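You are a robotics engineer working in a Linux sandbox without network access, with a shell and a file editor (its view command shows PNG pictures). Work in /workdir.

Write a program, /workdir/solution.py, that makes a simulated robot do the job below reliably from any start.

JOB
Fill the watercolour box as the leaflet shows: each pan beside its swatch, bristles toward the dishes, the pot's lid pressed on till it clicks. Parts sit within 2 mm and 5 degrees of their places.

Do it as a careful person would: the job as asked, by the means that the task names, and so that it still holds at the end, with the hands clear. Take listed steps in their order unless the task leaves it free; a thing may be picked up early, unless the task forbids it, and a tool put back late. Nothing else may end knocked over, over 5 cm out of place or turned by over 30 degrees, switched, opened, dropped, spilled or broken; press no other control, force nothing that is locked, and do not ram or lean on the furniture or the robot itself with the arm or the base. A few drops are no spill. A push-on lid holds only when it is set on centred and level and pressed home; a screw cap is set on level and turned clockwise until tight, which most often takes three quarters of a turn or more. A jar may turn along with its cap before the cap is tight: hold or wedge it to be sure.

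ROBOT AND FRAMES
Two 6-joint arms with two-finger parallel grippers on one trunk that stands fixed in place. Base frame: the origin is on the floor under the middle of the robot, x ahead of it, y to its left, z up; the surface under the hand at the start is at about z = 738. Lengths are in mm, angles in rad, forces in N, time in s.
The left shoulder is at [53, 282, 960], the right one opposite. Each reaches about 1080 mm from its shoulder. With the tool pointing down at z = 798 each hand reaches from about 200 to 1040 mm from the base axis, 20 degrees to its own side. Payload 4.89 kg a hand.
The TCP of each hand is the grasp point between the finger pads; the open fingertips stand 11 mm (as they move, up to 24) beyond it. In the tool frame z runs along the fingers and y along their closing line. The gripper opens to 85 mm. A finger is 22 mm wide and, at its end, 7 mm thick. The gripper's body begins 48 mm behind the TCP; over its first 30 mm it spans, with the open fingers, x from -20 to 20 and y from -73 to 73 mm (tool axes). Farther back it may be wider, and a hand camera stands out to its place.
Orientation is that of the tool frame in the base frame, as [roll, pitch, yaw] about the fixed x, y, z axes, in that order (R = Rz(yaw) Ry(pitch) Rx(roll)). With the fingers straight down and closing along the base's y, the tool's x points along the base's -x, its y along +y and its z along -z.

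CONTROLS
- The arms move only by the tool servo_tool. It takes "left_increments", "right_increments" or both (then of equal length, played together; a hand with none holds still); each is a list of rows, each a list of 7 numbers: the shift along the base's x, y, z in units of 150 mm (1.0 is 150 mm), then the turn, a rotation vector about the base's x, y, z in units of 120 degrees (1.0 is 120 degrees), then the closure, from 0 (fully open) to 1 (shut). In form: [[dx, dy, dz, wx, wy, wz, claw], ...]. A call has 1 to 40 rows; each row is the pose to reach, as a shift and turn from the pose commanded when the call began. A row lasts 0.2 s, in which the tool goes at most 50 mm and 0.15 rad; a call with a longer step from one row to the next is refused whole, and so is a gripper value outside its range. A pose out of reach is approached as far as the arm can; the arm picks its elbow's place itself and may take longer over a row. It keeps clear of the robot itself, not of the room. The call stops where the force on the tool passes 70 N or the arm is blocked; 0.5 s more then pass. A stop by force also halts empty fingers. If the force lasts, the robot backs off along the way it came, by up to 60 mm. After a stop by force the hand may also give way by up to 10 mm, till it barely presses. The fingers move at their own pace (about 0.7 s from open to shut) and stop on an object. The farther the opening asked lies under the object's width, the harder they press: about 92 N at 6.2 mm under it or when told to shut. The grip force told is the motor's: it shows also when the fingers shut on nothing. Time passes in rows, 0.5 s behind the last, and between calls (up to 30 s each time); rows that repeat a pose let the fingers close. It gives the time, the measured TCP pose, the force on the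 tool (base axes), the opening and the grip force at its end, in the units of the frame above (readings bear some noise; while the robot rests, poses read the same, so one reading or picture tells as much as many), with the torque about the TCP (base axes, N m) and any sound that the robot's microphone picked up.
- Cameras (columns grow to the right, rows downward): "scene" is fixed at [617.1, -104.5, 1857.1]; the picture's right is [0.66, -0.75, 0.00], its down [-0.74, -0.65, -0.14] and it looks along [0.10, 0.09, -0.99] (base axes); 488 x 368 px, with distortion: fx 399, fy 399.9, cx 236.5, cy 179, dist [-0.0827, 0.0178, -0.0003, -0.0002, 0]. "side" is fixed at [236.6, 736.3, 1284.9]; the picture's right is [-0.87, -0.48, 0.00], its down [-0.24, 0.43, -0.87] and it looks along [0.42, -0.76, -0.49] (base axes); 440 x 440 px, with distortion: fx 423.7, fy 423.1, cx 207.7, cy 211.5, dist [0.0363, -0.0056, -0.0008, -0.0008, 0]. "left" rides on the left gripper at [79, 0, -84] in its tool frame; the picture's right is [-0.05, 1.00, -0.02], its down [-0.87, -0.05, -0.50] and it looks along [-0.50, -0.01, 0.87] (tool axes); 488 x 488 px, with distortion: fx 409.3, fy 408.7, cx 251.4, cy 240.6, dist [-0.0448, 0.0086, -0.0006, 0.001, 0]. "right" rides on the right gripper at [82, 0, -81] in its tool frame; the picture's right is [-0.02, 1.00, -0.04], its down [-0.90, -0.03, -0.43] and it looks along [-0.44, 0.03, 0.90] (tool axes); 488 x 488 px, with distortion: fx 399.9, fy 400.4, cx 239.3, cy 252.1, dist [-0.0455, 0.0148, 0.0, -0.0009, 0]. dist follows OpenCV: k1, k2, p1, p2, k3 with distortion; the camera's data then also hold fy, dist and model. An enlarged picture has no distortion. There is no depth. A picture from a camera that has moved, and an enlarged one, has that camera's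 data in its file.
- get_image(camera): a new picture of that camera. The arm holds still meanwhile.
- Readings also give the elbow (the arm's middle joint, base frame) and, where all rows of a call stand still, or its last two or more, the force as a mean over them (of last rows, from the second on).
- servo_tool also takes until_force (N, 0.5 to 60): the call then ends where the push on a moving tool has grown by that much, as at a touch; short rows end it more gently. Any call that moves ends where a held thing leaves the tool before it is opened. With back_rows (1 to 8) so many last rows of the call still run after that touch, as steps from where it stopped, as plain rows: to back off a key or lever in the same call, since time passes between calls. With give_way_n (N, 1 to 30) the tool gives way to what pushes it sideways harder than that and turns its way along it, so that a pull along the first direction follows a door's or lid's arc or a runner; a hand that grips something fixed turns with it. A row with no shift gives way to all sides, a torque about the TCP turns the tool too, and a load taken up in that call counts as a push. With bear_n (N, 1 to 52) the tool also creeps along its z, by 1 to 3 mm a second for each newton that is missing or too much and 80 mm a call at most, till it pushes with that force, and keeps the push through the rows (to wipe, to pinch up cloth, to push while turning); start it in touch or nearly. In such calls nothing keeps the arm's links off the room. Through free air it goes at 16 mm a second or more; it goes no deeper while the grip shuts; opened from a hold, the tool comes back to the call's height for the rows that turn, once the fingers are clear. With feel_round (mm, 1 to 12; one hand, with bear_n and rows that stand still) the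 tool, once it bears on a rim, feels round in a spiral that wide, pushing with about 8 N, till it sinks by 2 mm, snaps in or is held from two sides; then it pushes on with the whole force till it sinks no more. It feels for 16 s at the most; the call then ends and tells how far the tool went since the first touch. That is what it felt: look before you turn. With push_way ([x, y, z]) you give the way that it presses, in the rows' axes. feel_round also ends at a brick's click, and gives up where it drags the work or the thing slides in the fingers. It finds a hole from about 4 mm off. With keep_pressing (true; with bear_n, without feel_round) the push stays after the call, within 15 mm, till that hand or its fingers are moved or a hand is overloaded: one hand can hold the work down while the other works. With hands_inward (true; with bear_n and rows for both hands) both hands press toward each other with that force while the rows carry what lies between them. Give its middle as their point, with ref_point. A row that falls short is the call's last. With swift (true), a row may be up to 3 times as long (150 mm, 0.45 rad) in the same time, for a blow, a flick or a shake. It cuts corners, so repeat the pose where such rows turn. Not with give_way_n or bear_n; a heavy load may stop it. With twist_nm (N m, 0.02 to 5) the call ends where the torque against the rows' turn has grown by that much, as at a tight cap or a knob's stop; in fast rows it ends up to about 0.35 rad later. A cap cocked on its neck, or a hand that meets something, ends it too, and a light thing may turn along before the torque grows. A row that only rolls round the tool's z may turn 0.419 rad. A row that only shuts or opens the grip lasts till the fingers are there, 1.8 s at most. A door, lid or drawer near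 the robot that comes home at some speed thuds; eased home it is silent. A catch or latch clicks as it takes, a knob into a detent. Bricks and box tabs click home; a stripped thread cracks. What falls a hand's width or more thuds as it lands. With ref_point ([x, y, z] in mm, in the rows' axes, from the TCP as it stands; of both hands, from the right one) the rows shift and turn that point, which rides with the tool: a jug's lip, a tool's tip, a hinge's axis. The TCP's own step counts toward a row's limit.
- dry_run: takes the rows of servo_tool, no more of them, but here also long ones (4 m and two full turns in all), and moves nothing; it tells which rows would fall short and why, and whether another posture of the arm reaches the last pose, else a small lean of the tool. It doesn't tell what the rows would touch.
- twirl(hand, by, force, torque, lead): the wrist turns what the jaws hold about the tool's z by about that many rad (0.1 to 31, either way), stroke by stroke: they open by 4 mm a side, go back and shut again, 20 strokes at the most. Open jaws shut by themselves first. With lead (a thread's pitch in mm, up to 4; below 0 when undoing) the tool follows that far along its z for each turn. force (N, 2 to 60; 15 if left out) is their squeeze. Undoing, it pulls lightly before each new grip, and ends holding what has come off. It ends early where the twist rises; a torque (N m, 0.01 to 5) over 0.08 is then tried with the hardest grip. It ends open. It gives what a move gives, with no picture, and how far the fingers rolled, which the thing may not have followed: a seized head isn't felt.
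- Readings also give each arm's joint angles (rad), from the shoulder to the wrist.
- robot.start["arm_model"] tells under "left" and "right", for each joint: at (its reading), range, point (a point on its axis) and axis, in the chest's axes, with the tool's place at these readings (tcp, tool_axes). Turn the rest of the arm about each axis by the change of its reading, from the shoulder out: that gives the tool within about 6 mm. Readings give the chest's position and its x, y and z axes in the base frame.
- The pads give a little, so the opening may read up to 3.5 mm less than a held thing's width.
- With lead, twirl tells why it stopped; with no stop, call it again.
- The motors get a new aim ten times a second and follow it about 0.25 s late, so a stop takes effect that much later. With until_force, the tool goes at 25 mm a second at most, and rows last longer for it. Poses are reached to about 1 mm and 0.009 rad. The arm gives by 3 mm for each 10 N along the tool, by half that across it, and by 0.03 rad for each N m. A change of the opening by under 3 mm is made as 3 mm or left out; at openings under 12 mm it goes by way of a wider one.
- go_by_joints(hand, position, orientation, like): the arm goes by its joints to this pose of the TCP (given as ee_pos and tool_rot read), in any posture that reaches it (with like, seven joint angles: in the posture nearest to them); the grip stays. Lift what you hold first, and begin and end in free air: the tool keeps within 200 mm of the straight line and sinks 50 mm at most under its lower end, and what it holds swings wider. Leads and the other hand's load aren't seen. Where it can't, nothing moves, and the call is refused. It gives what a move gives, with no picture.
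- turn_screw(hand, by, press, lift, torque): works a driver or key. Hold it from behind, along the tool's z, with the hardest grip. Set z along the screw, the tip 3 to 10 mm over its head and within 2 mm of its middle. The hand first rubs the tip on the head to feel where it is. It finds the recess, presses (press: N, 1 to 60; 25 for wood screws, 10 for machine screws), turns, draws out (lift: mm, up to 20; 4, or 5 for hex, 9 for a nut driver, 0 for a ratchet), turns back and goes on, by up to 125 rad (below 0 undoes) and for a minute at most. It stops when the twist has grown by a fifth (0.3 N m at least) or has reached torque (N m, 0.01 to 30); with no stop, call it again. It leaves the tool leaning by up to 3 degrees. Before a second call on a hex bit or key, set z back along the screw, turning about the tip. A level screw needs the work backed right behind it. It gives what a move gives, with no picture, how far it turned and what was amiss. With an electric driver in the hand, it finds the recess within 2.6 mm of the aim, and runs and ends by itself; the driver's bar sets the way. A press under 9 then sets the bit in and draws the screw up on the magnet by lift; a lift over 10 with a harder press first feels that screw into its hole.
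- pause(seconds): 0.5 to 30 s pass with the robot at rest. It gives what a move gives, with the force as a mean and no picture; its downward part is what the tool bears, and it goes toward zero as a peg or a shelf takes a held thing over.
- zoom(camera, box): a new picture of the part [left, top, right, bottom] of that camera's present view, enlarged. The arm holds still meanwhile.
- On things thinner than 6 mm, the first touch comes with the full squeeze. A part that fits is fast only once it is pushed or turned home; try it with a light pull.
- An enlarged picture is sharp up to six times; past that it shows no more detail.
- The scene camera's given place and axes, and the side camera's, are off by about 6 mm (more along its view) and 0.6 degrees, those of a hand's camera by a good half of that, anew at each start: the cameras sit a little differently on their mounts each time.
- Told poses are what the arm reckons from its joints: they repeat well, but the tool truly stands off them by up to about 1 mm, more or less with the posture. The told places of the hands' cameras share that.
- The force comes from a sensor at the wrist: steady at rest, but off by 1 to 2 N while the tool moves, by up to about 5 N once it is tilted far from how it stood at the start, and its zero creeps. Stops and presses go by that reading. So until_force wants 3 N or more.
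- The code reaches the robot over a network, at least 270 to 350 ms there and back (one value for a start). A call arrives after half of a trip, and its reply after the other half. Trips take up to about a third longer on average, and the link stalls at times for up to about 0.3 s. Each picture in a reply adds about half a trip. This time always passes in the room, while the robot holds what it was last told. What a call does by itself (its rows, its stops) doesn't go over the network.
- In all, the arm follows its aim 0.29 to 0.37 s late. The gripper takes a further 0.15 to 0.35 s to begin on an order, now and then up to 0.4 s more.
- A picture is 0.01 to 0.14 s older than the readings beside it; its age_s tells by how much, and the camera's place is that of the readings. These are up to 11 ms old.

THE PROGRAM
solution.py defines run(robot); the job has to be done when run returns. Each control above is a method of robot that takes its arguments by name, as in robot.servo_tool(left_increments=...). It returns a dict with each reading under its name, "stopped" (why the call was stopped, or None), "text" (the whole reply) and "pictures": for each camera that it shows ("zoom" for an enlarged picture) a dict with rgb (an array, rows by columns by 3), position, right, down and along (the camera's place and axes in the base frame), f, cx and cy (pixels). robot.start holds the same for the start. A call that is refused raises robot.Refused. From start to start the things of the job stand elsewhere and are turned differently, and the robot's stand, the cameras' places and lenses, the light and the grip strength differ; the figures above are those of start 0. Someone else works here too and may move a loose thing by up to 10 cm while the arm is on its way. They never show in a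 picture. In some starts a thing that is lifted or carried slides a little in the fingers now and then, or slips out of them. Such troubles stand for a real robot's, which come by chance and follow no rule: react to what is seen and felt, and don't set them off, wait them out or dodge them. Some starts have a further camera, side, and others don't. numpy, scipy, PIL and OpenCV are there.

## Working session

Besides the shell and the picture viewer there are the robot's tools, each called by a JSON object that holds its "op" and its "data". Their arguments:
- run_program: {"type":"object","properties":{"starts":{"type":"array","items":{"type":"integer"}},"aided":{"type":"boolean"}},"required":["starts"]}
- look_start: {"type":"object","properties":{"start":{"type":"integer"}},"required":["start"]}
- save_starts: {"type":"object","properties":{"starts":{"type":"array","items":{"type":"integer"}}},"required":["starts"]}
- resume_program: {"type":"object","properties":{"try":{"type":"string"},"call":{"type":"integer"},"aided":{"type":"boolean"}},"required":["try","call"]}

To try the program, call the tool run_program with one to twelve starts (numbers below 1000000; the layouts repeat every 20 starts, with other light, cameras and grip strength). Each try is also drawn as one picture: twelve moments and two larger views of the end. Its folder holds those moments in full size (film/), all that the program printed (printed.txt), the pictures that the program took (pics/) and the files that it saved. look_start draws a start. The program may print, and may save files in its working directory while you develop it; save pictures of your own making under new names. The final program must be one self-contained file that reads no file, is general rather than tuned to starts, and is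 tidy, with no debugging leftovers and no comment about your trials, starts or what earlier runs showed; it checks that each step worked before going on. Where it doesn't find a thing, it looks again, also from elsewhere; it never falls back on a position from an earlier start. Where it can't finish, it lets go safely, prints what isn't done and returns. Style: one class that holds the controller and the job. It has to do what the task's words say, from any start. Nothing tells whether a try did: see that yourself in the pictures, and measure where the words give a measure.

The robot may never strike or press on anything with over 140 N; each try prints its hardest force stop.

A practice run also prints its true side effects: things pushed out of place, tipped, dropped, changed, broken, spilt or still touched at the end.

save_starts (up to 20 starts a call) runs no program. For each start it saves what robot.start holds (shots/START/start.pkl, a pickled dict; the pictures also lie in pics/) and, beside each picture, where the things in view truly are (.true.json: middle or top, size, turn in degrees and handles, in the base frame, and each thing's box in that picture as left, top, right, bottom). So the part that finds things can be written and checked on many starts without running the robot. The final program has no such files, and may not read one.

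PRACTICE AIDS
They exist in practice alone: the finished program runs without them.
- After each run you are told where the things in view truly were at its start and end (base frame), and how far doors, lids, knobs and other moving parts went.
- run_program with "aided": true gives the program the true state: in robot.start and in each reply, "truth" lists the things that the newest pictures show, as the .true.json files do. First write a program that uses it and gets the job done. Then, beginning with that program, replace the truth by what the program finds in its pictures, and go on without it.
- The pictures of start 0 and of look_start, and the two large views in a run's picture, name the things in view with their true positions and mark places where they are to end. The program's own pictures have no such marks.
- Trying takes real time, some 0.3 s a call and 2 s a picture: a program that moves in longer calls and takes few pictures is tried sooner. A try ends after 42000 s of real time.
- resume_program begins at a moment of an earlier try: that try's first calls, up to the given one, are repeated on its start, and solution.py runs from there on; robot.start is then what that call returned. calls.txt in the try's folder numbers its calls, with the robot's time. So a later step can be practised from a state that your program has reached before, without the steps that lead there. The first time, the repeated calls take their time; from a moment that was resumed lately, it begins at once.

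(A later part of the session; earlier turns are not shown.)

```bash
cd /workdir && ls && cat src/a_head.py src/b_arm.py
```

```text
dev
pics
runs
shots
solution.py
src
start0
v
"""Fill the watercolour box in the leaflet's order: rails, brushes, pans, dishes, pot, lid.

The hand cameras are calibrated on the box's swatches. Every part is then located by
fitting the edges of its model to pictures: before it is taken, in the hand, and in its seat.
Poses are 4 x 4 matrices, lengths are in mm and angles in rad.
"""
from itertools import product
from types import SimpleNamespace

import cv2
import numpy as np
from numpy.linalg import inv, norm
from scipy import fft, ndimage
from scipy.optimize import least_squares, linear_sum_assignment
from scipy.spatial.transform import Rotation

DEG = np.pi / 180
SIDE = {"left": 1, "right": -1}
DOWN = np.diag([-1.0, 1.0, -1.0, 1.0])
WIDE = 85.0
PAD_HALF_WIDTH = 11.0
TABLE_GUESS = 738.0

# The kit at its design size; its true scale is measured on the box. The box's frame lies on
# its top, midway between the swatches, with x toward the far row and y away from the wells.
HALF = {"rail": (20, 88, 7), "brush": (5, 82.3, 5), "pan": (15.5, 10, 8.1),
        "dish": (22, 22, 10), "pot": (20, 20, 21.5), "lid": (23.2, 23.2, 5.9)}
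COUNT = {"rail": 2, "brush": 2, "pan": 12, "dish": 2, "pot": 1, "lid": 1}
ROUND = ("dish", "pot", "lid")
CELLS = (70, 42, 14, -14, -42, -70)
SWATCH_X, RAIL_X, BRUSH_X, WELL_X, WELL_Y = 76.43, 47, 12, 53, -142
BOX_SPAN = ((-85, -180, -18), (85, 100, 0))
REST_SPANS = (((-22.8, 52.8, 0), (22.8, 58.8, 16.3)), ((-22.8, -17.8, 0), (22.8, -11.8, 16.3)))
LABEL_HEIGHT = 0.2
MAT_THICKNESS = 10


def shift(x, y, z):
    pose = np.eye(4)
    pose[:3, 3] = x, y, z
    return pose


def turn(x, y, z):
    pose = np.eye(4)
    pose[:3, :3] = cv2.Rodrigues(np.array([x, y, z], float))[0]
    return pose


def rotvec(pose):
    return Rotation.from_matrix(pose[:3, :3]).as_rotvec()


def apply(pose, points):
    return np.asarray(points, float) @ pose[:3, :3].T + pose[:3, 3]


def placed(pose, point):
    """The pose's orientation at another point."""
    return shift(*(point - pose[:3, 3])) @ pose


def nudged(pose, step):
    """The pose shifted by step[:3] and turned about its own origin by step[3:]."""
    return placed(turn(*step[3:]) @ pose, pose[:3, 3] + step[:3])


def between(start, end):
    """The step that nudges one pose onto another."""
    return np.r_[end[:3, 3] - start[:3, 3], rotvec(end @ inv(start))]


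def unit(vectors):
    return vectors / (norm(vectors, axis=-1, keepdims=True) + 1e-9)


def block(pose, low, high, scale=1.0):
    """A solid cuboid, as its middle's pose and its half sizes."""
    low, high = np.multiply(low, scale), np.multiply(high, scale)
    return pose @ shift(*(low + high) / 2), np.abs(high - low) / 2


class BoxFiller:
    """The controller and the job. A step that fails raises RuntimeError and is tried anew."""

    def __init__(self, robot):
        self.robot = robot
        self.reading = robot.start
        self.random = np.random.default_rng(0)
        self.opening = {hand: WIDE for hand in SIDE}
        self.arm_error = {hand: np.zeros(3) for hand in SIDE}
        self.mount_error = {hand: np.eye(4) for hand in SIDE}
        self.lens = {hand: self.make_view(robot.start["pictures"][hand], hand) for hand in SIDE}
        self.mount = {hand: inv(self.tool(hand)) @ self.lens[hand].pose for hand in SIDE}
        self.scale = 0.96
        self.box = None
        self.mat = None
        self.swatches = {}
        self.parts = []
        self.held = None

    # ------------------------------------------------------------------ arms

    def tool(self, hand):
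        pose = shift(*(self.reading[hand + "_ee_pos"] + self.arm_error[hand]))
        pose[:3, :3] = Rotation.from_euler("xyz", self.reading[hand + "_tool_rot"]).as_matrix()
        return pose

    def chain(self, hand, angles):
        """The tool's pose at these joint angles, with a point and the axis of each joint."""
        model = self.robot.start["arm_model"][hand]
        frame = shift(*self.robot.start["chest position"])
        frame[:3, :3] = np.transpose(self.robot.start["chest axes"])
        points, axes = [], []
        for point, axis, change in zip(np.array(model["point"]), np.array(model["axis"]),
                                       np.subtract(angles, model["at"])):
            points.append(apply(frame, point))
            axes.append(frame[:3, :3] @ axis)
            joint = turn(*axis * change)
            joint[:3, 3] = point - joint[:3, :3] @ point
            frame = frame @ joint
        tool = shift(*model["tcp"])
        tool[:3, :3] = np.transpose(model["tool_axes"])
        return frame @ tool, np.array(points), np.array(axes)

    def posture(self, hand, pose, bend=0.22):
        """Joint angles for a pose, with the elbow bent and the wrist off the table, or None."""
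        model = self.robot.start["arm_model"][hand]
        angles = np.array(model["at"])
        low, high = np.transpose(model["range"])
        for _ in range(25):
            tool, points, axes = self.chain(hand, angles)
            error = between(tool, pose) * [1, 1, 1, 300, 300, 300]
            if norm(error) < 0.3:
                easy = angles[3] > bend and np.sin(angles[5]) > 0.4 and abs(angles[6]) < 2.9
                return angles if easy and points[3:6, 2].min() > TABLE_GUESS + 125 else None
            rates = np.vstack([np.cross(axes, tool[:3, 3] - points).T, 300 * axes.T])
            step = np.linalg.solve(rates.T @ rates + 30 * np.eye(7), rates.T @ error)
            angles = angles + step * min(1, 0.6 / np.abs(step[:6]).max())
            angles[:6] = np.clip(angles[:6], low[:6], high[:6])
            angles[6] = (angles[6] + np.pi) % (2 * np.pi) - np.pi
        return None

    def outward(self, hand, point):
        """The level direction from the arm's base toward a point."""
        base = self.robot.start["arm_model"][hand]["point"][1]
        return unit(np.array([point[0] - base[0], point[1] - base[1], 0.0]))

    def play(self, hand, poses, **options):
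        """Send the tool through the poses; returns why it was stopped, or None."""
        closure = float(np.clip(1 - self.opening[hand] / WIDE, 0, 1))
        units = np.repeat([150, 120 * DEG], 3)
        start = self.tool(hand)
        for first in range(0, len(poses), 40):
            batch = poses[first:first + 40]
            rows = [(between(start, pose) / units).tolist() + [closure] for pose in batch]
            self.reading = self.robot.servo_tool(**{hand + "_increments": rows}, **options)
            if self.reading["stopped"]:
                return self.reading["stopped"]
            start = batch[-1]
        return None

    @staticmethod
    def line(start, end, pace):
        step = between(start, end)
        count = int(max(norm(step[:3]) / pace, norm(step[3:]) / 0.13)) + 1
        return [nudged(start, step * (i + 1) / count) for i in range(count)]

    def move(self, hand, pose, pace=20, **options):
        return self.play(hand, self.line(self.tool(hand), pose, pace), **options)

    def jaws(self, hand, opening):
        """Drive the fingers to an opening; returns the opening they came to."""
        self.opening[hand] = opening
        self.play(hand, [self.tool(hand)] * 3)
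        return self.reading[hand + "_width"]

    def route(self, hand, goal, height):
        """Poses that lead up, across with the lowest point at this height, and down."""
        start = self.tool(hand)
        angles = np.array(self.reading[hand + "_joint angles"])
        final = self.posture(hand, goal, 0.08)
        if final is None:
            raise RuntimeError("a pose is out of reach")
        solids = self.gripper(hand) + self.load(hand)

        def raised(pose):
            return shift(0, 0, max(0, height - self.lowest(solids, pose))) @ pose

        ends = raised(start)[:3, 3], raised(goal)[:3, 3]
        count = int(max(norm(ends[1] - ends[0]) / 42, np.abs(final - angles).max() / 0.115)) + 1
        stations = [start, raised(start), raised(start)]
        for share in np.arange(1, count) / count:
            pose = self.chain(hand, angles + share * (final - angles))[0]
            stations.append(raised(placed(pose, ends[0] + share * (ends[1] - ends[0]))))
        return stations + [raised(goal), raised(goal), goal]

    def travel(self, hand, goal):
        """Bring the tool to a pose over everything that stands on the table."""
        floor = TABLE_GUESS + 120 if self.box is None else self.box[2, 3] + 36
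        solids, obstacles = self.gripper(hand) + self.load(hand), self.obstacles()
        for height in floor + np.array([0, 15, 35, 60, 100]):
            stations = self.route(hand, goal, height)
            if all(self.gap(solids, obstacles, pose) > 8 for pose in stations[2:-2]):
                break
        poses = []
        for here, there in zip(stations, stations[1:]):
            if poses or norm(between(here, there)) > 0.01:
                poses += self.line(here, there, 45)
        stopped = self.play(hand, poses)
        if stopped:
            raise RuntimeError(stopped)
        if norm(between(self.tool(hand), goal)[:3]) > 4:
            self.move(hand, goal)
        if norm(between(self.tool(hand), goal)[:3]) > 4:
            raise RuntimeError("the arm fell short")

    def park(self, hand):
        rest = shift(400, 500 * SIDE[hand], TABLE_GUESS + 250) @ DOWN
        if norm(between(self.tool(hand), rest)[:3]) > 20:
            self.travel(hand, rest)

    def make_room(self, hand):
        self.park("left" if hand == "right" else "right")

    # ------------------------------------------------------------------ solids

    @staticmethod
    def fingertip(opening):
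        """How far the fingertips stand beyond the TCP."""
        return np.interp(opening, [0, 15, 30, 45, 60, 85], [24.3, 24.6, 23.9, 22.1, 19.2, 11.3])

    def fingers(self, opening):
        """The fingers' pads, knuckles and links as solids in the tool's frame."""
        inner, tip = opening / 2, self.fingertip(opening)
        spans = (((-PAD_HALF_WIDTH, inner, tip - 38), (PAD_HALF_WIDTH, inner + 7.5, tip)),
                 ((-8, inner + 7, tip - 38), (8, inner + 17, tip - 16)),
                 ((-15, inner, tip - 52), (15, inner + 30, tip - 36)),
                 ((-20, inner / 2, -48), (20, min(73, inner + 52), tip - 50)))
        return [block(np.eye(4), np.multiply(low, (1, side, 1)), np.multiply(high, (1, side, 1)))
                for low, high in spans for side in (1, -1)]

    def gripper(self, hand, opening=None):
        """The whole hand with its camera, as solids in the tool's frame."""
        return self.fingers(self.opening[hand] if opening is None else opening) + [
            block(np.eye(4), (-24, -73, -78), (24, 73, -48)),
            block(np.eye(4), (-55, -50, -290), (50, 50, -78)),
            block(self.mount[hand], (-28, -26, -42), (28, 26, 8))]

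    def load(self, hand):
        holding = self.held is not None and self.held.hand == hand
        return self.body(self.held.part.kind, self.held.pose) if holding else []

    def half(self, kind):
        return np.multiply(HALF[kind], self.scale)

    def body(self, kind, pose):
        """A part as solids; four cuboids make an octagon round a round part."""
        if kind in ROUND:
            return [(pose @ turn(0, 0, k * np.pi / 4), self.half(kind) * [1, 0.414, 1])
                    for k in range(4)]
        return [(pose, self.half(kind))]

    def levels(self):
        """The heights of the table, the mat and the box's top."""
        mat = self.box[2, 3] + BOX_SPAN[0][2] * self.scale
        return mat - MAT_THICKNESS * self.scale, mat, self.box[2, 3]

    def ground(self):
        """The table, the mat and the box as solids."""
        table, mat, _ = self.levels()
        return [block(np.eye(4), (150, -900, table - 60), (1400, 900, table)),
                block(self.mat.frame, (*self.mat.low, table - 20), (*self.mat.high, mat)),
                block(self.box, *BOX_SPAN, self.scale)]

    def leaflet(self):
        """The leaflet, which leans back behind the mat, as a solid with some margin."""
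        middle = (self.mat.low[1] + self.mat.high[1]) / 2
        foot = self.mat.frame @ shift(self.mat.high[0] + 18, middle, self.levels()[0])
        return block(foot @ turn(0, 29 * DEG, 0), (0, -216, 0), (30, 216, 315))

    def obstacles(self, but=None):
        """Everything on the table as solids, except one part and what is held."""
        if self.mat is None:
            return []
        solids = self.ground() + [self.leaflet()]
        solids += [block(self.box, *span, self.scale) for span in REST_SPANS]
        for part in self.parts:
            if part is not but and not (self.held and self.held.part is part):
                solids += self.body(part.kind, part.pose)
        return solids

    @staticmethod
    def lowest(solids, frame=np.eye(4)):
        return min((frame @ pose)[2, 3] - np.abs((frame @ pose)[2, :3]) @ half
                   for pose, half in solids)

    @staticmethod
    def gap(solids, others, frame=np.eye(4)):
        """The least clearance between two sets of solids by separating axes; < 0 in overlap."""
        if not others:
            return np.inf
        poses, halves = frame @ np.array([s[0] for s in solids]), np.array([s[1] for s in solids])
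        poses2, halves2 = np.array([s[0] for s in others]), np.array([s[1] for s in others])
        apart = poses2[None, :, :3, 3] - poses[:, None, :3, 3]
        rough = norm(apart, axis=2) - norm(halves, axis=1)[:, None] - norm(halves2, axis=1)
        i, j = np.nonzero(rough <= max(60, rough.min()))
        own, other = poses[i, :3, :3].transpose(0, 2, 1), poses2[j, :3, :3].transpose(0, 2, 1)
        crossed = np.cross(own[:, :, None], other[:, None]).reshape(-1, 9, 3)
        axes = np.concatenate([own, other, crossed], axis=1)
        usable, axes = norm(axes, axis=2) > 0.01, unit(axes)
        spans = np.concatenate([own * halves[i, :, None], other * halves2[j, :, None]], axis=1)
        gaps = (np.abs(axes @ apart[i, j, :, None])[..., 0]
                - np.abs(axes @ spans.transpose(0, 2, 1)).sum(2))
        return np.where(usable, gaps, -np.inf).max(1).min()

    @staticmethod
    def hidden(eye, points, solids):
        """Which points lie in or behind one of the solids, seen from the eye."""
        covered = np.zeros(len(points), bool)
        for pose, half in solids:
            origin = (eye - pose[:3, 3]) @ pose[:3, :3]
            rays = pose[:3, :3].T @ (points - eye).T + 1e-9
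            one, two = (-half - origin)[:, None] / rays, (half - origin)[:, None] / rays
            enter, leave = np.minimum(one, two).max(0), np.maximum(one, two).min(0)
            covered |= (enter < leave) & (enter < 1) & (leave > 0)
        return covered
```

```bash
cd /workdir && cat src/c_see.py src/d_box.py
```

```text
    # ------------------------------------------------------------------ pictures

    def make_view(self, picture, hand=None):
        told = shift(*picture["position"])
        told[:3, :3] = np.transpose([picture["right"], picture["down"], picture["along"]])
        smooth = cv2.GaussianBlur(np.float32(picture["rgb"]), (0, 0), 1, sigmaY=2)
        grain = np.median(norm(np.gradient(smooth, axis=1), axis=2))
        view = SimpleNamespace(
            rgb=np.asarray(picture["rgb"]), hand=hand, told=told, pose=told, fingers=[],
            focal=np.array([picture["f"], picture.get("fy", picture["f"])]),
            centre=np.array([picture["cx"], picture["cy"]]) - 0.5,
            dist=picture.get("dist", np.zeros(5)), faint=max(1.2, 2.5 * grain))
        if hand:
            view.pose = shift(*self.arm_error[hand]) @ told @ self.mount_error[hand]
            solids = self.fingers(self.reading[hand + "_width"])
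            solids.append(block(np.eye(4), (-20, -73, -78), (22, 73, -44)))
            view.fingers = [(self.tool(hand) @ pose, half + 0.7) for pose, half in solids]
        return view

    @staticmethod
    def project(view, points):
        """The pixels at which points appear."""
        local = (points - view.pose[:3, 3]) @ view.pose[:3, :3]
        depth = np.maximum(local[..., 2], 1)
        x, y = np.clip(local[..., 0] / depth, -1.1, 1.1), np.clip(local[..., 1] / depth, -1.1, 1.1)
        k1, k2, p1, p2, k3 = view.dist
        r = x * x + y * y
        gain = 1 + r * (k1 + r * (k2 + r * k3))
        bent = (x * gain + 2 * p1 * x * y + p2 * (r + 2 * x * x),
                y * gain + 2 * p2 * x * y + p1 * (r + 2 * y * y))
        return np.stack(bent, axis=-1) * view.focal + view.centre

    def shows(self, view, points, solids=()):
        """Which points are in the picture and not covered by the fingers or the solids."""
        pixels = self.project(view, points)
        inside = ((pixels > 4) & (pixels < np.array(view.rgb.shape[1::-1]) - 5)).all(1)
        inside[inside] = ~self.hidden(view.pose[:3, 3], points[inside], [*view.fingers, *solids])
        return inside

    @staticmethod
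    def sample(image, pixels):
        return cv2.remap(np.float32(image), np.float32(pixels), None, cv2.INTER_LINEAR,
                         borderMode=cv2.BORDER_REPLICATE)

    def colour(self, view, points, solids=()):
        """The median colour at the points, or None if most of them are out of sight."""
        seen = self.shows(view, points, solids)
        if seen.mean() < 0.4:
            return None
        return np.median(self.sample(view.rgb, self.project(view, points[seen])[None])[0], axis=0)

    def snap(self, hand, points=None):
        """A picture from the hand's camera, enlarged on the points if there are any."""
        if points is None:
            return self.make_view(self.robot.get_image(camera=hand)["pictures"][hand], hand)
        lens = self.lens[hand]
        lens.pose = self.tool(hand) @ self.mount[hand] @ self.mount_error[hand]
        limit = np.array(lens.rgb.shape[1::-1])
        pixels = np.clip(self.project(lens, points), 0, limit)
        size = int(np.clip(np.ptp(pixels, axis=0).max(), limit.min() / 4, limit.min()))
        corner = np.clip((pixels.min(0) + pixels.max(0) - size) / 2, 0, limit - size).astype(int)
        reply = self.robot.zoom(camera=hand, box=[*corner.tolist(), *(corner + size).tolist()])
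        return self.make_view(reply["pictures"]["zoom"], hand)

    def vantage(self, hand, point, distance, yaw=0.0, lean=0.0, sway=0.0):
        """A free tool pose from which the camera sees the point, or None.

        The fingers lean away from the arm's base (further where the reach asks for it) and
        sway to the side."""
        out = self.outward(hand, point)
        sight = unit(self.mount[hand][:3, 2] + [0.15, 0, 0])
        target = self.mount[hand][:3, 3] + distance * sight
        solids, obstacles = self.gripper(hand, WIDE) + self.load(hand), self.obstacles()
        for tilt in np.arange(lean, 42 * DEG, 6 * DEG):
            tipped = turn(*(np.cross(out, [0, 0, 1]) * tilt + out * sway))
            pose = shift(*point) @ tipped @ turn(0, 0, yaw) @ DOWN @ shift(*-target)
            if self.posture(hand, pose, 0.3) is not None and self.gap(solids, obstacles, pose) > 15:
                return pose
        return None

    def look(self, hand, point, distance, yaw=0.0, lean=0.0, sway=0.0, frame=None):
        """Go and take a picture of a point; returns a list with that view, or an empty one."""
        pose = self.vantage(hand, point, distance, yaw, lean, sway)
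        if pose is None:
            return []
        self.make_room(hand)
        if not self.load(hand):
            self.opening[hand] = WIDE
        self.travel(hand, pose)
        return [self.snap(hand, frame)]

    # ------------------------------------------------------------------ edge models

    @staticmethod
    def segment(start, end, spacing):
        """Points along a straight edge, each followed by the edge's direction."""
        start, run = np.array(start, float), np.subtract(end, start)
        count = max(2, int(norm(run) / spacing))
        shares = (np.arange(count)[:, None] + 1) / (count + 1)
        return np.hstack([start + shares * run, np.tile(unit(run), (count, 1))])

    def rectangle(self, middle, half_x, half_y, spacing):
        corners = np.add(middle, [(half_x, half_y, 0), (-half_x, half_y, 0),
                                  (-half_x, -half_y, 0), (half_x, -half_y, 0)])
        return [self.segment(corners[i - 1], corners[i], spacing) for i in range(4)]

    def cuboid(self, low, high, eye, spacing):
        """The edges of a cuboid that border on a face turned to the eye."""
        bounds, edges = np.array([low, high], float), []
        facing = np.array([eye < bounds[0], eye > bounds[1]])
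        for axis, i, j in product(range(3), (0, 1), (0, 1)):
            if facing[i, axis - 1] or facing[j, axis - 2]:
                ends = bounds.copy()
                ends[:, axis - 1], ends[:, axis - 2] = bounds[i, axis - 1], bounds[j, axis - 2]
                edges.append(self.segment(*ends, spacing))
        return edges

    def box_edges(self):
        edges = self.rectangle((0, -40, -0.3), 84.8, 140, 10)
        for x in (SWATCH_X, -SWATCH_X):
            edges += self.rectangle((x, 0, LABEL_HEIGHT), 6, 84, 8)
            for y in CELLS:
                edges += self.rectangle((x, y, LABEL_HEIGHT), 4.7, 10.4, 3)
        return edges

    def pan_edges(self, eye):
        edges = self.cuboid((-15.5, -10, -6.1), (15.5, 10, 7.1), eye, 2)
        if eye[2] > 0.25 * norm(eye):
            for edge in self.rectangle((0, 0, 7.1), 14.25, 8.75, 2):
                outside = np.cross(edge[0, 3:], [0, 0, 1])
                if outside @ (eye - edge[0, :3]) < 0:
                    edge[:, 2] += 0.7
                edges.append(edge)
        return edges

    def rail_edges(self, eye):
        edges = self.cuboid((-19.9, -88, -6), (19.9, 88, 6.9), eye, 6)
        for y in CELLS if eye[2] > 7 else ():
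            edges += self.rectangle((0, y, 6.9), 16.1, 10.6, 5)
        return edges

    @staticmethod
    def brush_edges(eye):
        """Both flanks, the two ends of the ferrule and the butt; the bristles point to -y."""
        stations = [-82.3, -74, -66, -60.1, -40.1, -29, 69, 80.5, 82.3]
        radii = [0.2, 2.4, 3.5, 3.0, 3.85, 4.95, 5.0, 3.2, 1.5]
        front = unit(eye * [1, 0, 1])
        side, along = np.cross(front, [0, 1, 0]), np.array([0, 1.0, 0])
        y = np.arange(-78, 80, 3.0)[:, None]
        radius = np.interp(y, stations, radii)
        slope = np.interp(y + 0.5, stations, radii) - np.interp(y - 0.5, stations, radii)
        edges = [np.hstack([y * along + way * radius * side, unit(along + way * slope * side)])
                 for way in (1, -1)]
        arc = np.linspace(-0.7, 0.7, 10)[:, None]
        butt = -2.2 if eye[1] > 82 else 2.2
        for y, radius in ((-60.1, 3.0), (-40.1, 3.85), (82, butt)):
            edges.append(np.hstack([y * along + radius * (np.cos(arc) * front + np.sin(arc) * side),
                                    np.cos(arc) * side - np.sin(arc) * front]))
        return edges

    def round_edges(self, kind, eye):
        radius, _, height = HALF[kind]
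        arc = np.linspace(0, 2 * np.pi, 56, endpoint=False)
        ring = np.stack([np.cos(arc), np.sin(arc), 0 * arc, -np.sin(arc), np.cos(arc), 0 * arc], 1)
        front = ring[:, :3] @ eye > radius
        foot = {"dish": 1.4, "pot": 0.8, "lid": 0.3}[kind] - height
        mouth = -height if kind == "lid" else height

        def circle(size, z):
            return ring * [size, size, 1, 1, 1, 1] + [0, 0, z, 0, 0, 0]

        edges = [circle(radius, z)[front | (eye[2] / z > 1)] for z in (height - 0.1, foot)]
        if eye[2] / mouth > 1:
            edges.append(circle(radius - 2.1, mouth))
        if norm(eye[:2]) > 2 * radius:
            for way in (1, -1):
                angle = np.arctan2(eye[1], eye[0]) + way * np.arccos(radius / norm(eye[:2]))
                x, y = radius * np.cos(angle), radius * np.sin(angle)
                edges.append(self.segment((x, y, foot), (x, y, height), 3))
        return edges

    def edges(self, kind, pose, eye):
        """Points and directions of the edges that a thing at this pose shows to the eye."""
        local = apply(inv(pose), eye) / self.scale
        if kind == "box":
            edges = self.box_edges()
        elif kind in ROUND:
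            edges = self.round_edges(kind, local)
        else:
            edges = {"pan": self.pan_edges, "rail": self.rail_edges,
                     "brush": self.brush_edges}[kind](local)
        edges = np.vstack(edges)
        points, ways = apply(pose, edges[:, :3] * self.scale), edges[:, 3:] @ pose[:3, :3].T
        across = norm(np.cross(ways, unit(points - eye)), axis=1) > 0.3
        return points[across], ways[across]

    # ------------------------------------------------------------------ fitting

    def trace(self, kind, pose, view, reach, solids):
        """For each point of the model's edges, the picture's edges within reach across it."""
        eye = view.pose[:3, 3]
        points, ways = self.edges(kind, pose, eye)
        seen = self.shows(view, points, solids)
        if seen.sum() < 12:
            return None
        points, ways = points[seen], ways[seen]
        pixels = self.project(view, points)
        along = unit(self.project(view, points + 0.1 * ways) - pixels)
        across = along[:, ::-1] * [1, -1]
        normals = unit(np.cross(ways, points - eye))
        gain = ((self.project(view, points + 0.1 * normals) - pixels) * across).sum(1) / 0.1
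        count = int(reach * np.median(np.abs(gain))) + 5
        steps = np.arange(-count, count + 1)
        beside = np.linspace(-1, 1, 5) * np.clip(np.median(np.abs(gain)), 2, 5)
        grid = (pixels[:, None, None] + beside[:, None, None] * along[:, None, None]
                + steps[:, None] * across[:, None, None])
        patch = self.sample(view.rgb, grid.reshape(-1, len(steps), 2)).reshape(*grid.shape[:3], 3)
        slope = norm(ndimage.gaussian_filter1d(patch.mean(1), 0.8, axis=1, order=1), axis=2)
        drift = np.tensordot(patch, beside / (beside @ beside), (1, 0))
        drift = norm(ndimage.gaussian_filter1d(drift, 0.8, axis=1), axis=2)
        before, after = np.roll(slope, 1, 1), np.roll(slope, -1, 1)
        crest = ((slope > before) & (slope >= after) & (slope > 2.2 * drift)
                 & (slope > 0.22 * ndimage.maximum_filter1d(slope, 9, axis=1)))
        crest[:, [0, -1]] = False
        strength = crest * slope ** 3 / (slope ** 3 + view.faint ** 3)
        found = steps + crest * 0.5 * (after - before) / np.maximum(2 * slope - before - after, 1e-6)
        best = np.argsort(-strength * (1 - 0.3 * np.abs(steps) / count), axis=1)[:, :5]
        found, strength = np.take_along_axis(found, best, 1), np.take_along_axis(strength, best, 1)
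        return SimpleNamespace(
            points=points, normals=normals, offsets=found / gain[:, None], strength=strength,
            blur=np.hypot(0.25, 0.55 / gain), pixels=pixels, across=across, gain=gain)

    def fit(self, kind, guess, views, spread, axes=np.eye(3), solids=()):
        """Fit a thing's edges to the views, from many starts round a guess.

        The spread tells how far off the guess may be, along and about the axes. The result has
        the pose, the share of the edges that were found and the evidence that they add up to."""
        basis = np.kron(np.eye(2), axes) * spread
        pose, total, matched = guess, np.zeros(6), np.zeros(1)
        size = 120 if kind == "box" else max(HALF[kind])
        extent = max(spread[:3]) + 0.5 * size * max(spread[3:])
        for share, starts in ((1, 40), (0.35, 24), (0, 1)):
            reach = 1.6 * share * extent + 0.8
            traces = [self.trace(kind, pose, view, reach, solids) for view in views]
            traces = [trace for trace in traces if trace]
            if not traces:
                return SimpleNamespace(kind=kind, pose=guess, support=0.0, evidence=0.0)
            points, normals, offsets, strength, blur = (
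                np.concatenate([getattr(trace, name) for trace in traces]).astype(np.float32)
                for name in ("points", "normals", "offsets", "strength", "blur"))
            rates = np.hstack([normals, np.cross(points - pose[:3, 3], normals)]) @ basis
            squares = (rates[:, :, None] * rates[:, None]).reshape(-1, 36)
            steps = self.random.normal(0, 0.55 * share, (starts, 6))
            steps[:2] = 0
            widths = reach * np.resize([0.08, 0.3, 0.18], starts)[:, None]
            for fade in (1, 1, 0.7, 0.5, 0.35, 0.2, 0.1, 0, 0):
                width = np.float32(np.maximum(blur, fade * widths))
                moved = np.float32(steps @ rates.T)
                misses = offsets.T[:, None] - moved
                votes = strength.T[:, None] * np.exp(-np.minimum(0.5 * (misses / width) ** 2, 15))
                matched = votes.max(0)
                wanted = moved + (votes ** 2 * misses).sum(0) / ((votes ** 2).sum(0) + 1e-20)
                weights = matched / (2 * width) ** 2
                steps = np.linalg.solve((weights @ squares).reshape(-1, 6, 6) + np.eye(6),
                                        ((weights * wanted) @ rates - total)[..., None])[..., 0]
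            best = np.argmax(matched.sum(1) - 2 * ((total + steps) ** 2).sum(1))
            pose, total, matched = nudged(pose, basis @ steps[best]), total + steps[best], matched[best]
        return SimpleNamespace(kind=kind, pose=pose, support=float(matched.mean()),
                               evidence=float((matched - 0.4).sum()))

    def edge_map(self, view, height, cell):
        """The picture's edges laid on a level plane, as complex numbers of twice their angle."""
        def plane(xs, ys):
            return np.stack(np.broadcast_arrays(xs[:, None], ys[None], height), axis=-1)

        rough = plane(np.arange(230, 1150, 8.0), np.arange(-720, 720, 8.0))
        solids = [self.leaflet()] if self.mat else []
        seen = self.shows(view, rough.reshape(-1, 3), solids).reshape(rough.shape[:2])
        seen &= unit(view.pose[:3, 3] - rough)[..., 2] > 0.55
        if seen.sum() < 9:
            return None
        low, high = rough[seen].min(0), rough[seen].max(0)
        grid = plane(np.arange(low[0] - 8, high[0] + 8, cell), np.arange(low[1] - 8, high[1] + 8, cell))
        fineness = cell * view.focal[0] / (view.pose[2, 3] - height)
        smooth = cv2.GaussianBlur(np.float32(view.rgb), (0, 0), 0.4 * fineness)
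        flat = cv2.GaussianBlur(self.sample(smooth, self.project(view, grid)), (0, 0), 0.7)
        field = ((np.gradient(flat, axis=0) + 1j * np.gradient(flat, axis=1)) ** 2).sum(2)
        field /= ndimage.maximum_filter(np.abs(field), 5) + view.faint ** 2
        index = (grid[..., 1::-1] - rough[0, 0, 1::-1]) / 8
        return grid, np.complex64(field * (self.sample(seen, index) > 0.9))

    def spot(self, kind, resting, view, cell=1.25):
        """Where the view shows the outline of a thing that rests so: (score, pose), best first."""
        points, ways = self.edges(kind, resting, resting[:3, 3] + [0, 0, 1000])
        mapped = self.edge_map(view, np.median(points[:, 2]), cell)
        if mapped is None:
            return []
        grid, field = mapped
        spots, ways = (points[:, 0] + 1j * points[:, 1]) / cell, ways[:, 0] + 1j * ways[:, 1]
        radius = np.abs(spots).max()
        shape = [fft.next_fast_len(int(n + radius) + 2) for n in field.shape]
        spectrum = fft.fft2(ndimage.gaussian_filter(field, 0.7), shape)
        span = 2 * np.pi if kind in ("box", "brush") else np.pi
        upright = kind in ROUND and abs(resting[2, 2]) > 0.9
        yaws = [0.0] if upright else np.arange(0, span, 2.2 / radius)
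        scores, angles = np.zeros(field.shape), np.zeros(field.shape)
        for yaw in yaws:
            turned, stencil = -spots * np.exp(1j * yaw), np.zeros(shape, np.complex64)
            np.add.at(stencil, (np.rint(turned.real).astype(int), np.rint(turned.imag).astype(int)),
                      -np.conj(ways * np.exp(1j * yaw)) ** 2 / len(spots))
            score = fft.ifft2(spectrum * fft.fft2(stencil)).real[:len(field), :field.shape[1]]
            angles[score > scores] = yaw
            scores = np.maximum(scores, score)
        peaks = (scores == ndimage.maximum_filter(scores, int(15 / cell))) & (scores > 0.15)
        return sorted(((score, shift(*point[:2], 0) @ turn(0, 0, yaw) @ resting) for score, point, yaw
                       in zip(scores[peaks], grid[peaks], angles[peaks])), key=lambda hit: -hit[0])

    # ------------------------------------------------------------------ the box

    def box_in(self, view, guess):
        """The box as one uncalibrated view shows it near a guess or anywhere else, or None."""
        spread = [8, 8, 12, 0.01, 0.01, 0.03]
        found = self.fit("box", guess, [view], spread)
        for rise in (0, -18, 18):
            if found.support < 0.6:
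                for _, pose in self.spot("box", shift(0, 0, guess[2, 3] + rise), view, 2.5)[:2]:
                    found = max(found, self.fit("box", pose, [view], spread),
                                key=lambda result: result.evidence)
        return found.pose if found.support >= 0.6 and found.evidence > 40 else None

    def find_box(self):
        """Find the box roughly: where the scene camera suggests it, else along the table."""
        height = TABLE_GUESS + 27 if self.box is None else self.box[2, 3]
        scene = self.make_view(self.robot.get_image(camera="scene")["pictures"]["scene"])
        guesses = [pose for _, pose in self.spot("box", shift(0, 0, height), scene, 4.0)[:1]]
        guesses += [shift(x, y, height) for x in (700, 560) for y in (0, 200, -200)]
        for guess in guesses:
            hand = self.held.hand if self.held else "left" if guess[1, 3] > -100 else "right"
            point = np.minimum(guess[:3, 3], [820, np.inf, np.inf])
            for view in self.look(hand, point, 320, lean=10 * DEG):
                pose = self.box_in(view, guess)
                if pose is not None:
                    return pose
        raise RuntimeError("the box was not found")

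    def calibration_views(self, hand):
        """Pictures of the box from many sides, each with the edge points matched in it."""
        shots = []
        for yaw, lean, sway, distance in ((0, 8, 0, 300), (0, 28, 0, 210), (-50, 0, 22, 230),
                                          (-100, 20, 0, 270), (-90, -12, -12, 200),
                                          (0, -18, 0, 220), (50, 0, -22, 230),
                                          (100, 20, 0, 270), (90, -12, 12, 200)):
            for view in self.look(hand, self.box[:3, 3], distance, yaw * DEG, lean * DEG, sway * DEG):
                pose = self.box_in(view, self.box)
                if pose is None:
                    continue
                trace = self.trace("box", pose, view, 1.0, [])
                votes = trace.strength * np.exp(-0.5 * (trace.offsets / trace.blur[:, None]) ** 2)
                offsets = trace.offsets[np.arange(len(votes)), votes.argmax(1)]
                model = apply(inv(pose), trace.points) / self.scale
                good = (votes.max(1) > 0.3) & (model[:, 2] > 0)
                pixels = trace.pixels + (offsets * trace.gain)[:, None] * trace.across
                shots.append((view, model[good], pixels[good],
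                              (trace.across / trace.gain[:, None])[good]))
        if len(shots) < 5:
            raise RuntimeError(f"the {hand} camera saw too little of the box")
        return shots

    def calibrate(self):
        """Measure the box's pose and scale, the cameras' mounts and the arms' disagreement."""
        self.box = self.find_box()
        yaw = np.arctan2(self.box[1, 0], self.box[0, 0])
        self.assume_mat()
        shots = self.calibration_views("left") + self.calibration_views("right")

        def misses(values):
            self.box = shift(*values[:3]) @ turn(0, 0, values[3])
            self.scale = values[4]
            for hand, error in zip(SIDE, values[8:].reshape(2, 6)):
                self.arm_error[hand] = SIDE[hand] * values[5:8]
                self.mount_error[hand] = nudged(np.eye(4), error)
            rows = [values[5:8], values[8:] * np.tile(np.repeat([0.15, 90], 3), 2)]
            for view, model, pixels, across in shots:
                view.pose = shift(*self.arm_error[view.hand]) @ view.told @ self.mount_error[view.hand]
                seen = self.project(view, apply(self.box, model * self.scale))
                rows.append(((seen - pixels) * across).sum(1))
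            return np.concatenate(rows)

        values = np.r_[self.box[:3, 3], yaw, self.scale, np.zeros(15)]
        values = least_squares(misses, values, x_scale="jac").x
        scatter = np.std(misses(values))
        print(f"box at {self.box[:3, 3].round(1)}, turned {values[3] / DEG:.2f} deg, "
              f"scale {self.scale:.4f}, scatter {scatter:.2f} mm")
        if scatter > 0.6:
            raise RuntimeError("the views of the box disagree")
        self.assume_mat()
        return [shot[0] for shot in shots]

    def assume_mat(self):
        """Until its edges are measured, the mat is taken to lie evenly round the box."""
        yaw = np.arctan2(self.box[1, 0], self.box[0, 0])
        frame = shift(*self.box[:2, 3], 0) @ turn(0, 0, yaw) @ shift(0, -40 * self.scale, 0)
        half = np.array([162, 400]) * self.scale
        self.mat = SimpleNamespace(frame=frame, low=-half, high=half)

    def sweep(self, sides=SIDE, stagger=0):
        """Overlapping pictures of the table round the box."""
        views = []
        for hand in sides:
            for column, y in enumerate((60, 200, 320, 440)):
                rows = (-280, -170, -60, 50, 160)[:3 if column == 0 else 5]
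                for x in rows[::1 if column % 2 else -1]:
                    point = apply(self.mat.frame, [x - stagger, (y + stagger) * SIDE[hand],
                                                   self.levels()[1]])
                    views += self.look(hand, point, 290, lean=-6 * DEG)
        return views
```

```bash
cd /workdir && ls dev v runs runs/008_start1 && cat dev/build.py dev/hook.py dev/main_s1.py dev/mont.py
```

```text
dev:
ba0.py
base.py
build.py
cal18.pkl
geo.py
hook.py
m1.py
m2.py
main_s1.py
main_survey.py
mont.py
sol.py

runs:
002_start1
003_start18
004_start18
006_start18
007_start18
008_start1

runs/008_start1:
calls.txt
film
film.png
log.pkl
pics
printed.txt
solution.py

v:
a.png
b.png
import sys,glob
s=''.join(open(f).read() for f in sorted(glob.glob('/workdir/src/*.py')))
open('/workdir/dev/sol.py','w').write(s)
if len(sys.argv)>1 and sys.argv[1]=='lib': sys.exit()
if len(sys.argv)>1: s+=open('/workdir/dev/hook.py').read()+open(f'/workdir/dev/main_{sys.argv[1]}.py').read()
compile(s,'solution.py','exec'); open('/workdir/solution.py','w').write(s)


import pickle as _pk, time as _time, traceback as _tb
class _Rec:
    def __init__(s, robot):
        s._r = robot; s.start = robot.start; s.Refused = robot.Refused; s.log = []
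    def __getattr__(s, name):
        def call(**k):
            r = getattr(s._r, name)(**k)
            q = dict(r); q['pictures'] = {c: {**p, 'rgb': cv2.imencode('.png', p['rgb'])[1]} for c, p in r.get('pictures', {}).items()}
            s.log.append((name, k, q))
            return r
        return call
def run(robot):
    np.set_printoptions(suppress=True, precision=2, linewidth=170)
    rec = _Rec(robot); job = BoxFiller(rec); job.keep = {}
    try:
        _main(job)
    except Exception:
        print(_tb.format_exc())
    finally:
        st = {k: v for k, v in job.__dict__.items() if k != 'robot' and not callable(v)}
        _pk.dump((robot.start, rec.log, st), open('log.pkl', 'wb'))
        print('cpu', _time.process_time())
def _main(j):
    for h in SIDE: j.park(h)
    j.keep['cal'] = j.calibrate()
    print(j.arm_error, [between(np.eye(4), j.mount_error[h])*[1,1,1,57,57,57] for h in SIDE], j.reading['t'], _time.process_time())
    j.keep['sweep'] = j.sweep(('right','left'))
    h='left'
    j.travel(h, shift(600,200,900)@DOWN)
    sv=j.make_view(j.robot.start['pictures']['side']); u,v=j.project(sv,np.array([600,200,990.]))
    j.robot.zoom(camera='side',box=[int(max(0,u-110)),int(max(0,v-110)),int(min(440,u+110)),int(min(440,v+110))])
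    out=[]
    for jn in (0,4,5,6):
        q0=j.posture(h,j.tool(h)); T0,pts,ax=j.chain(h,q0); S=j.tool(h); prev=T0
        Jm=np.cross(ax[jn],T0[:3,3]-pts[jn]); row=[]
        for k in (1,2,3,4,5,6,7,6,5,4,3,2,1,0):
            q=q0.copy(); q[jn]+=k*.001; T=j.chain(h,q)[0]
            j.play(h,[nudged(j.tool(h),between(prev,T))]); prev=T
            d=between(S,j.tool(h)); row.append(1000*(d[3:]@ax[6] if jn==6 else d[:3]@Jm/(Jm@Jm)))
        print(jn,np.round(row,1))
import sys,cv2,numpy as np
def mont(ims,cols,out,scale=1):
    h=max(i.shape[0] for i in ims); w=max(i.shape[1] for i in ims)
    rows=(len(ims)+cols-1)//cols
    M=np.zeros((rows*h,cols*w,3),np.uint8)
    for k,i in enumerate(ims):
        if i.ndim==2: i=np.dstack([i]*3)
        M[k//cols*h:k//cols*h+i.shape[0],k%cols*w:k%cols*w+i.shape[1]]=i
    if scale!=1: M=cv2.resize(M,None,fx=scale,fy=scale,interpolation=cv2.INTER_AREA if scale<1 else cv2.INTER_CUBIC)
    cv2.imwrite(out,M)
if __name__=='__main__':
    mont([cv2.imread(f) for f in sys.argv[4:]],int(sys.argv[2]),sys.argv[1],float(sys.argv[3]))
```

```bash
cd /workdir && cat runs/008_start1/printed.txt; ls runs/008_start1/pics | head -200 | tr '\n' ' '; cat dev/base.py | head -50; ls shots/1 shots/1/pics
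```

```text
box at [790.3 -61.  763.6], turned -1.34 deg, scale 0.9661, scatter 0.53 mm
{'left': array([-0.03, -0.34,  0.08]), 'right': array([ 0.03,  0.34, -0.08])} [array([ 3.68,  4.48,  6.2 , -0.16, -0.01, -0.4 ]), array([ 4.07, -0.05,  2.66,  0.19, -0.29, -0.17])] 89.5 2.812456635
0 [ 1.5  1.3  3.3  3.2  4.7  4.7  6.3  6.3  5.   5.   3.2  1.2  1.2 -0.1]
4 [3.2 3.5 3.5 3.3 3.2 6.2 6.6 6.6 6.6 4.8 4.7 4.7 1.2 0.9]
5 [0.  0.  0.  0.  5.2 4.7 4.3 4.3 4.3 4.3 0.1 0.5 0.5 0.5]
6 [0.  0.  8.2 8.2 8.2 8.2 8.2 8.2 8.2 8.2 8.2 8.2 8.2 8.2]
cpu 4.328000097
000_left.json 000_left.png 000_right.json 000_right.png 000_scene.json 000_scene.png 000_side.json 000_side.png 004_scene.json 004_scene.png 006_left.json 006_left.png 009_left.json 009_left.png 012_left.json 012_left.png 014_left.json 014_left.png 017_left.json 017_left.png 019_left.json 019_left.png 022_left.json 022_left.png 024_left.json 024_left.png 027_left.json 027_left.png 030_left.json 030_left.png 034_right.json 034_right.png 037_right.json 037_right.png 039_right.json 039_right.png 042_right.json 042_right.png 044_right.json 044_right.png 047_right.json 047_right.png 049_right.json 049_right.png 052_right.json 052_right.png 054_right.json 054_right.png 057_right.json 057_right.png 059_right.json 059_right.png 062_right.json 062_right.png 064_right.json 064_right.png 067_right.json 067_right.png 069_right.json 069_right.png 072_right.json 072_right.png 074_right.json 074_right.png 076_right.json 076_right.png 079_right.json 079_right.png 081_right.json 081_right.png 083_right.json 083_right.png 086_right.json 086_right.png 088_right.json 088_right.png 090_right.json 090_right.png 093_right.json 093_right.png 095_right.json 095_right.png 097_right.json 097_right.png 101_left.json 101_left.png 103_left.json 103_left.png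 106_left.json 106_left.png 108_left.json 108_left.png 110_left.json 110_left.png 112_left.json 112_left.png 115_left.json 115_left.png 117_left.json 117_left.png 119_left.json 119_left.png 122_left.json 122_left.png 124_left.json 124_left.png 126_left.json 126_left.png 128_left.json 128_left.png 131_left.json 131_left.png 133_left.json 133_left.png 135_left.json 135_left.png 137_left.json 137_left.png 140_left.json 140_left.png 142_zoom.json 142_zoom.png import numpy as np, pickle, cv2, time
from scipy.spatial.transform import Rotation as Rot
DOWN=np.diag([-1.,1,-1])
def rz(a): return Rot.from_rotvec([0,0,a]).as_matrix()
def ry(a): return Rot.from_rotvec([0,a,0]).as_matrix()
def rx(a): return Rot.from_rotvec([a,0,0]).as_matrix()
class C:
    def __init__(s,robot):
        s.r=robot; s.last=robot.start; s.log=[]
        s.p={h:np.array(s.last[h+'_ee_pos']) for h in('left','right')}
        s.R={h:Rot.from_euler('xyz',s.last[h+'_tool_rot']).as_matrix() for h in('left','right')}
        s.c={h:1-s.last[h+'_width']/85.2 for h in('left','right')}
    def move(s,h,p=None,R=None,w=None,step=45,hold=0,**k):
        p=s.p[h] if p is None else np.array(p,float); R=s.R[h] if R is None else R
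        if w is not None: s.c[h]=1-w/85
        d=p-s.p[h]; rv=Rot.from_matrix(R@s.R[h].T).as_rotvec()
        n=max(1,int(np.ceil(max(np.linalg.norm(d)/step,np.linalg.norm(rv)/.14))))
        rows=[[*(d*(i+1)/n/150),*(rv*(i+1)/n/np.radians(120)),float(np.clip(s.c[h],0,1))] for i in range(n)]
        rows+=[rows[-1]]*hold
        r=s.r.servo_tool(**{h+'_increments':[[float(x) for x in q] for q in rows]},**k)
        s.last=r; s.p[h]=p; s.R[h]=R
        print(h,'to',p.round(1),'got',r[h+'_ee_pos'],r[h+'_tool_rot'],'w',r[h+'_width'],r[h+'_finger_force'],'F',r[h+'_wrist_force'],'t',r['t'],r['stopped'],list(r.get('pictures',{})),r[h+'_joint angles'])
        if r['stopped']: s.p[h]=np.array(r[h+'_ee_pos']); print(r['text'])
        return r
    def pic(s,c,box=None):
        r=s.r.get_image(camera=c) if box is None else s.r.zoom(camera=c,box=box)
        p=list(r['pictures'].values())[0]
        s.log.append((c,box,p,{k:v for k,v in s.last.items() if k!='pictures'}))
        return p
    def save(s): pickle.dump(s.log,open('log.pkl','wb'))
shots/1:
pics
start.pkl

shots/1/pics:
000_left.json
000_left.png
000_left.true.json
000_right.json
000_right.png
000_right.true.json
000_scene.json
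000_scene.png
000_scene.true.json
000_side.json
000_side.png
000_side.true.json
```

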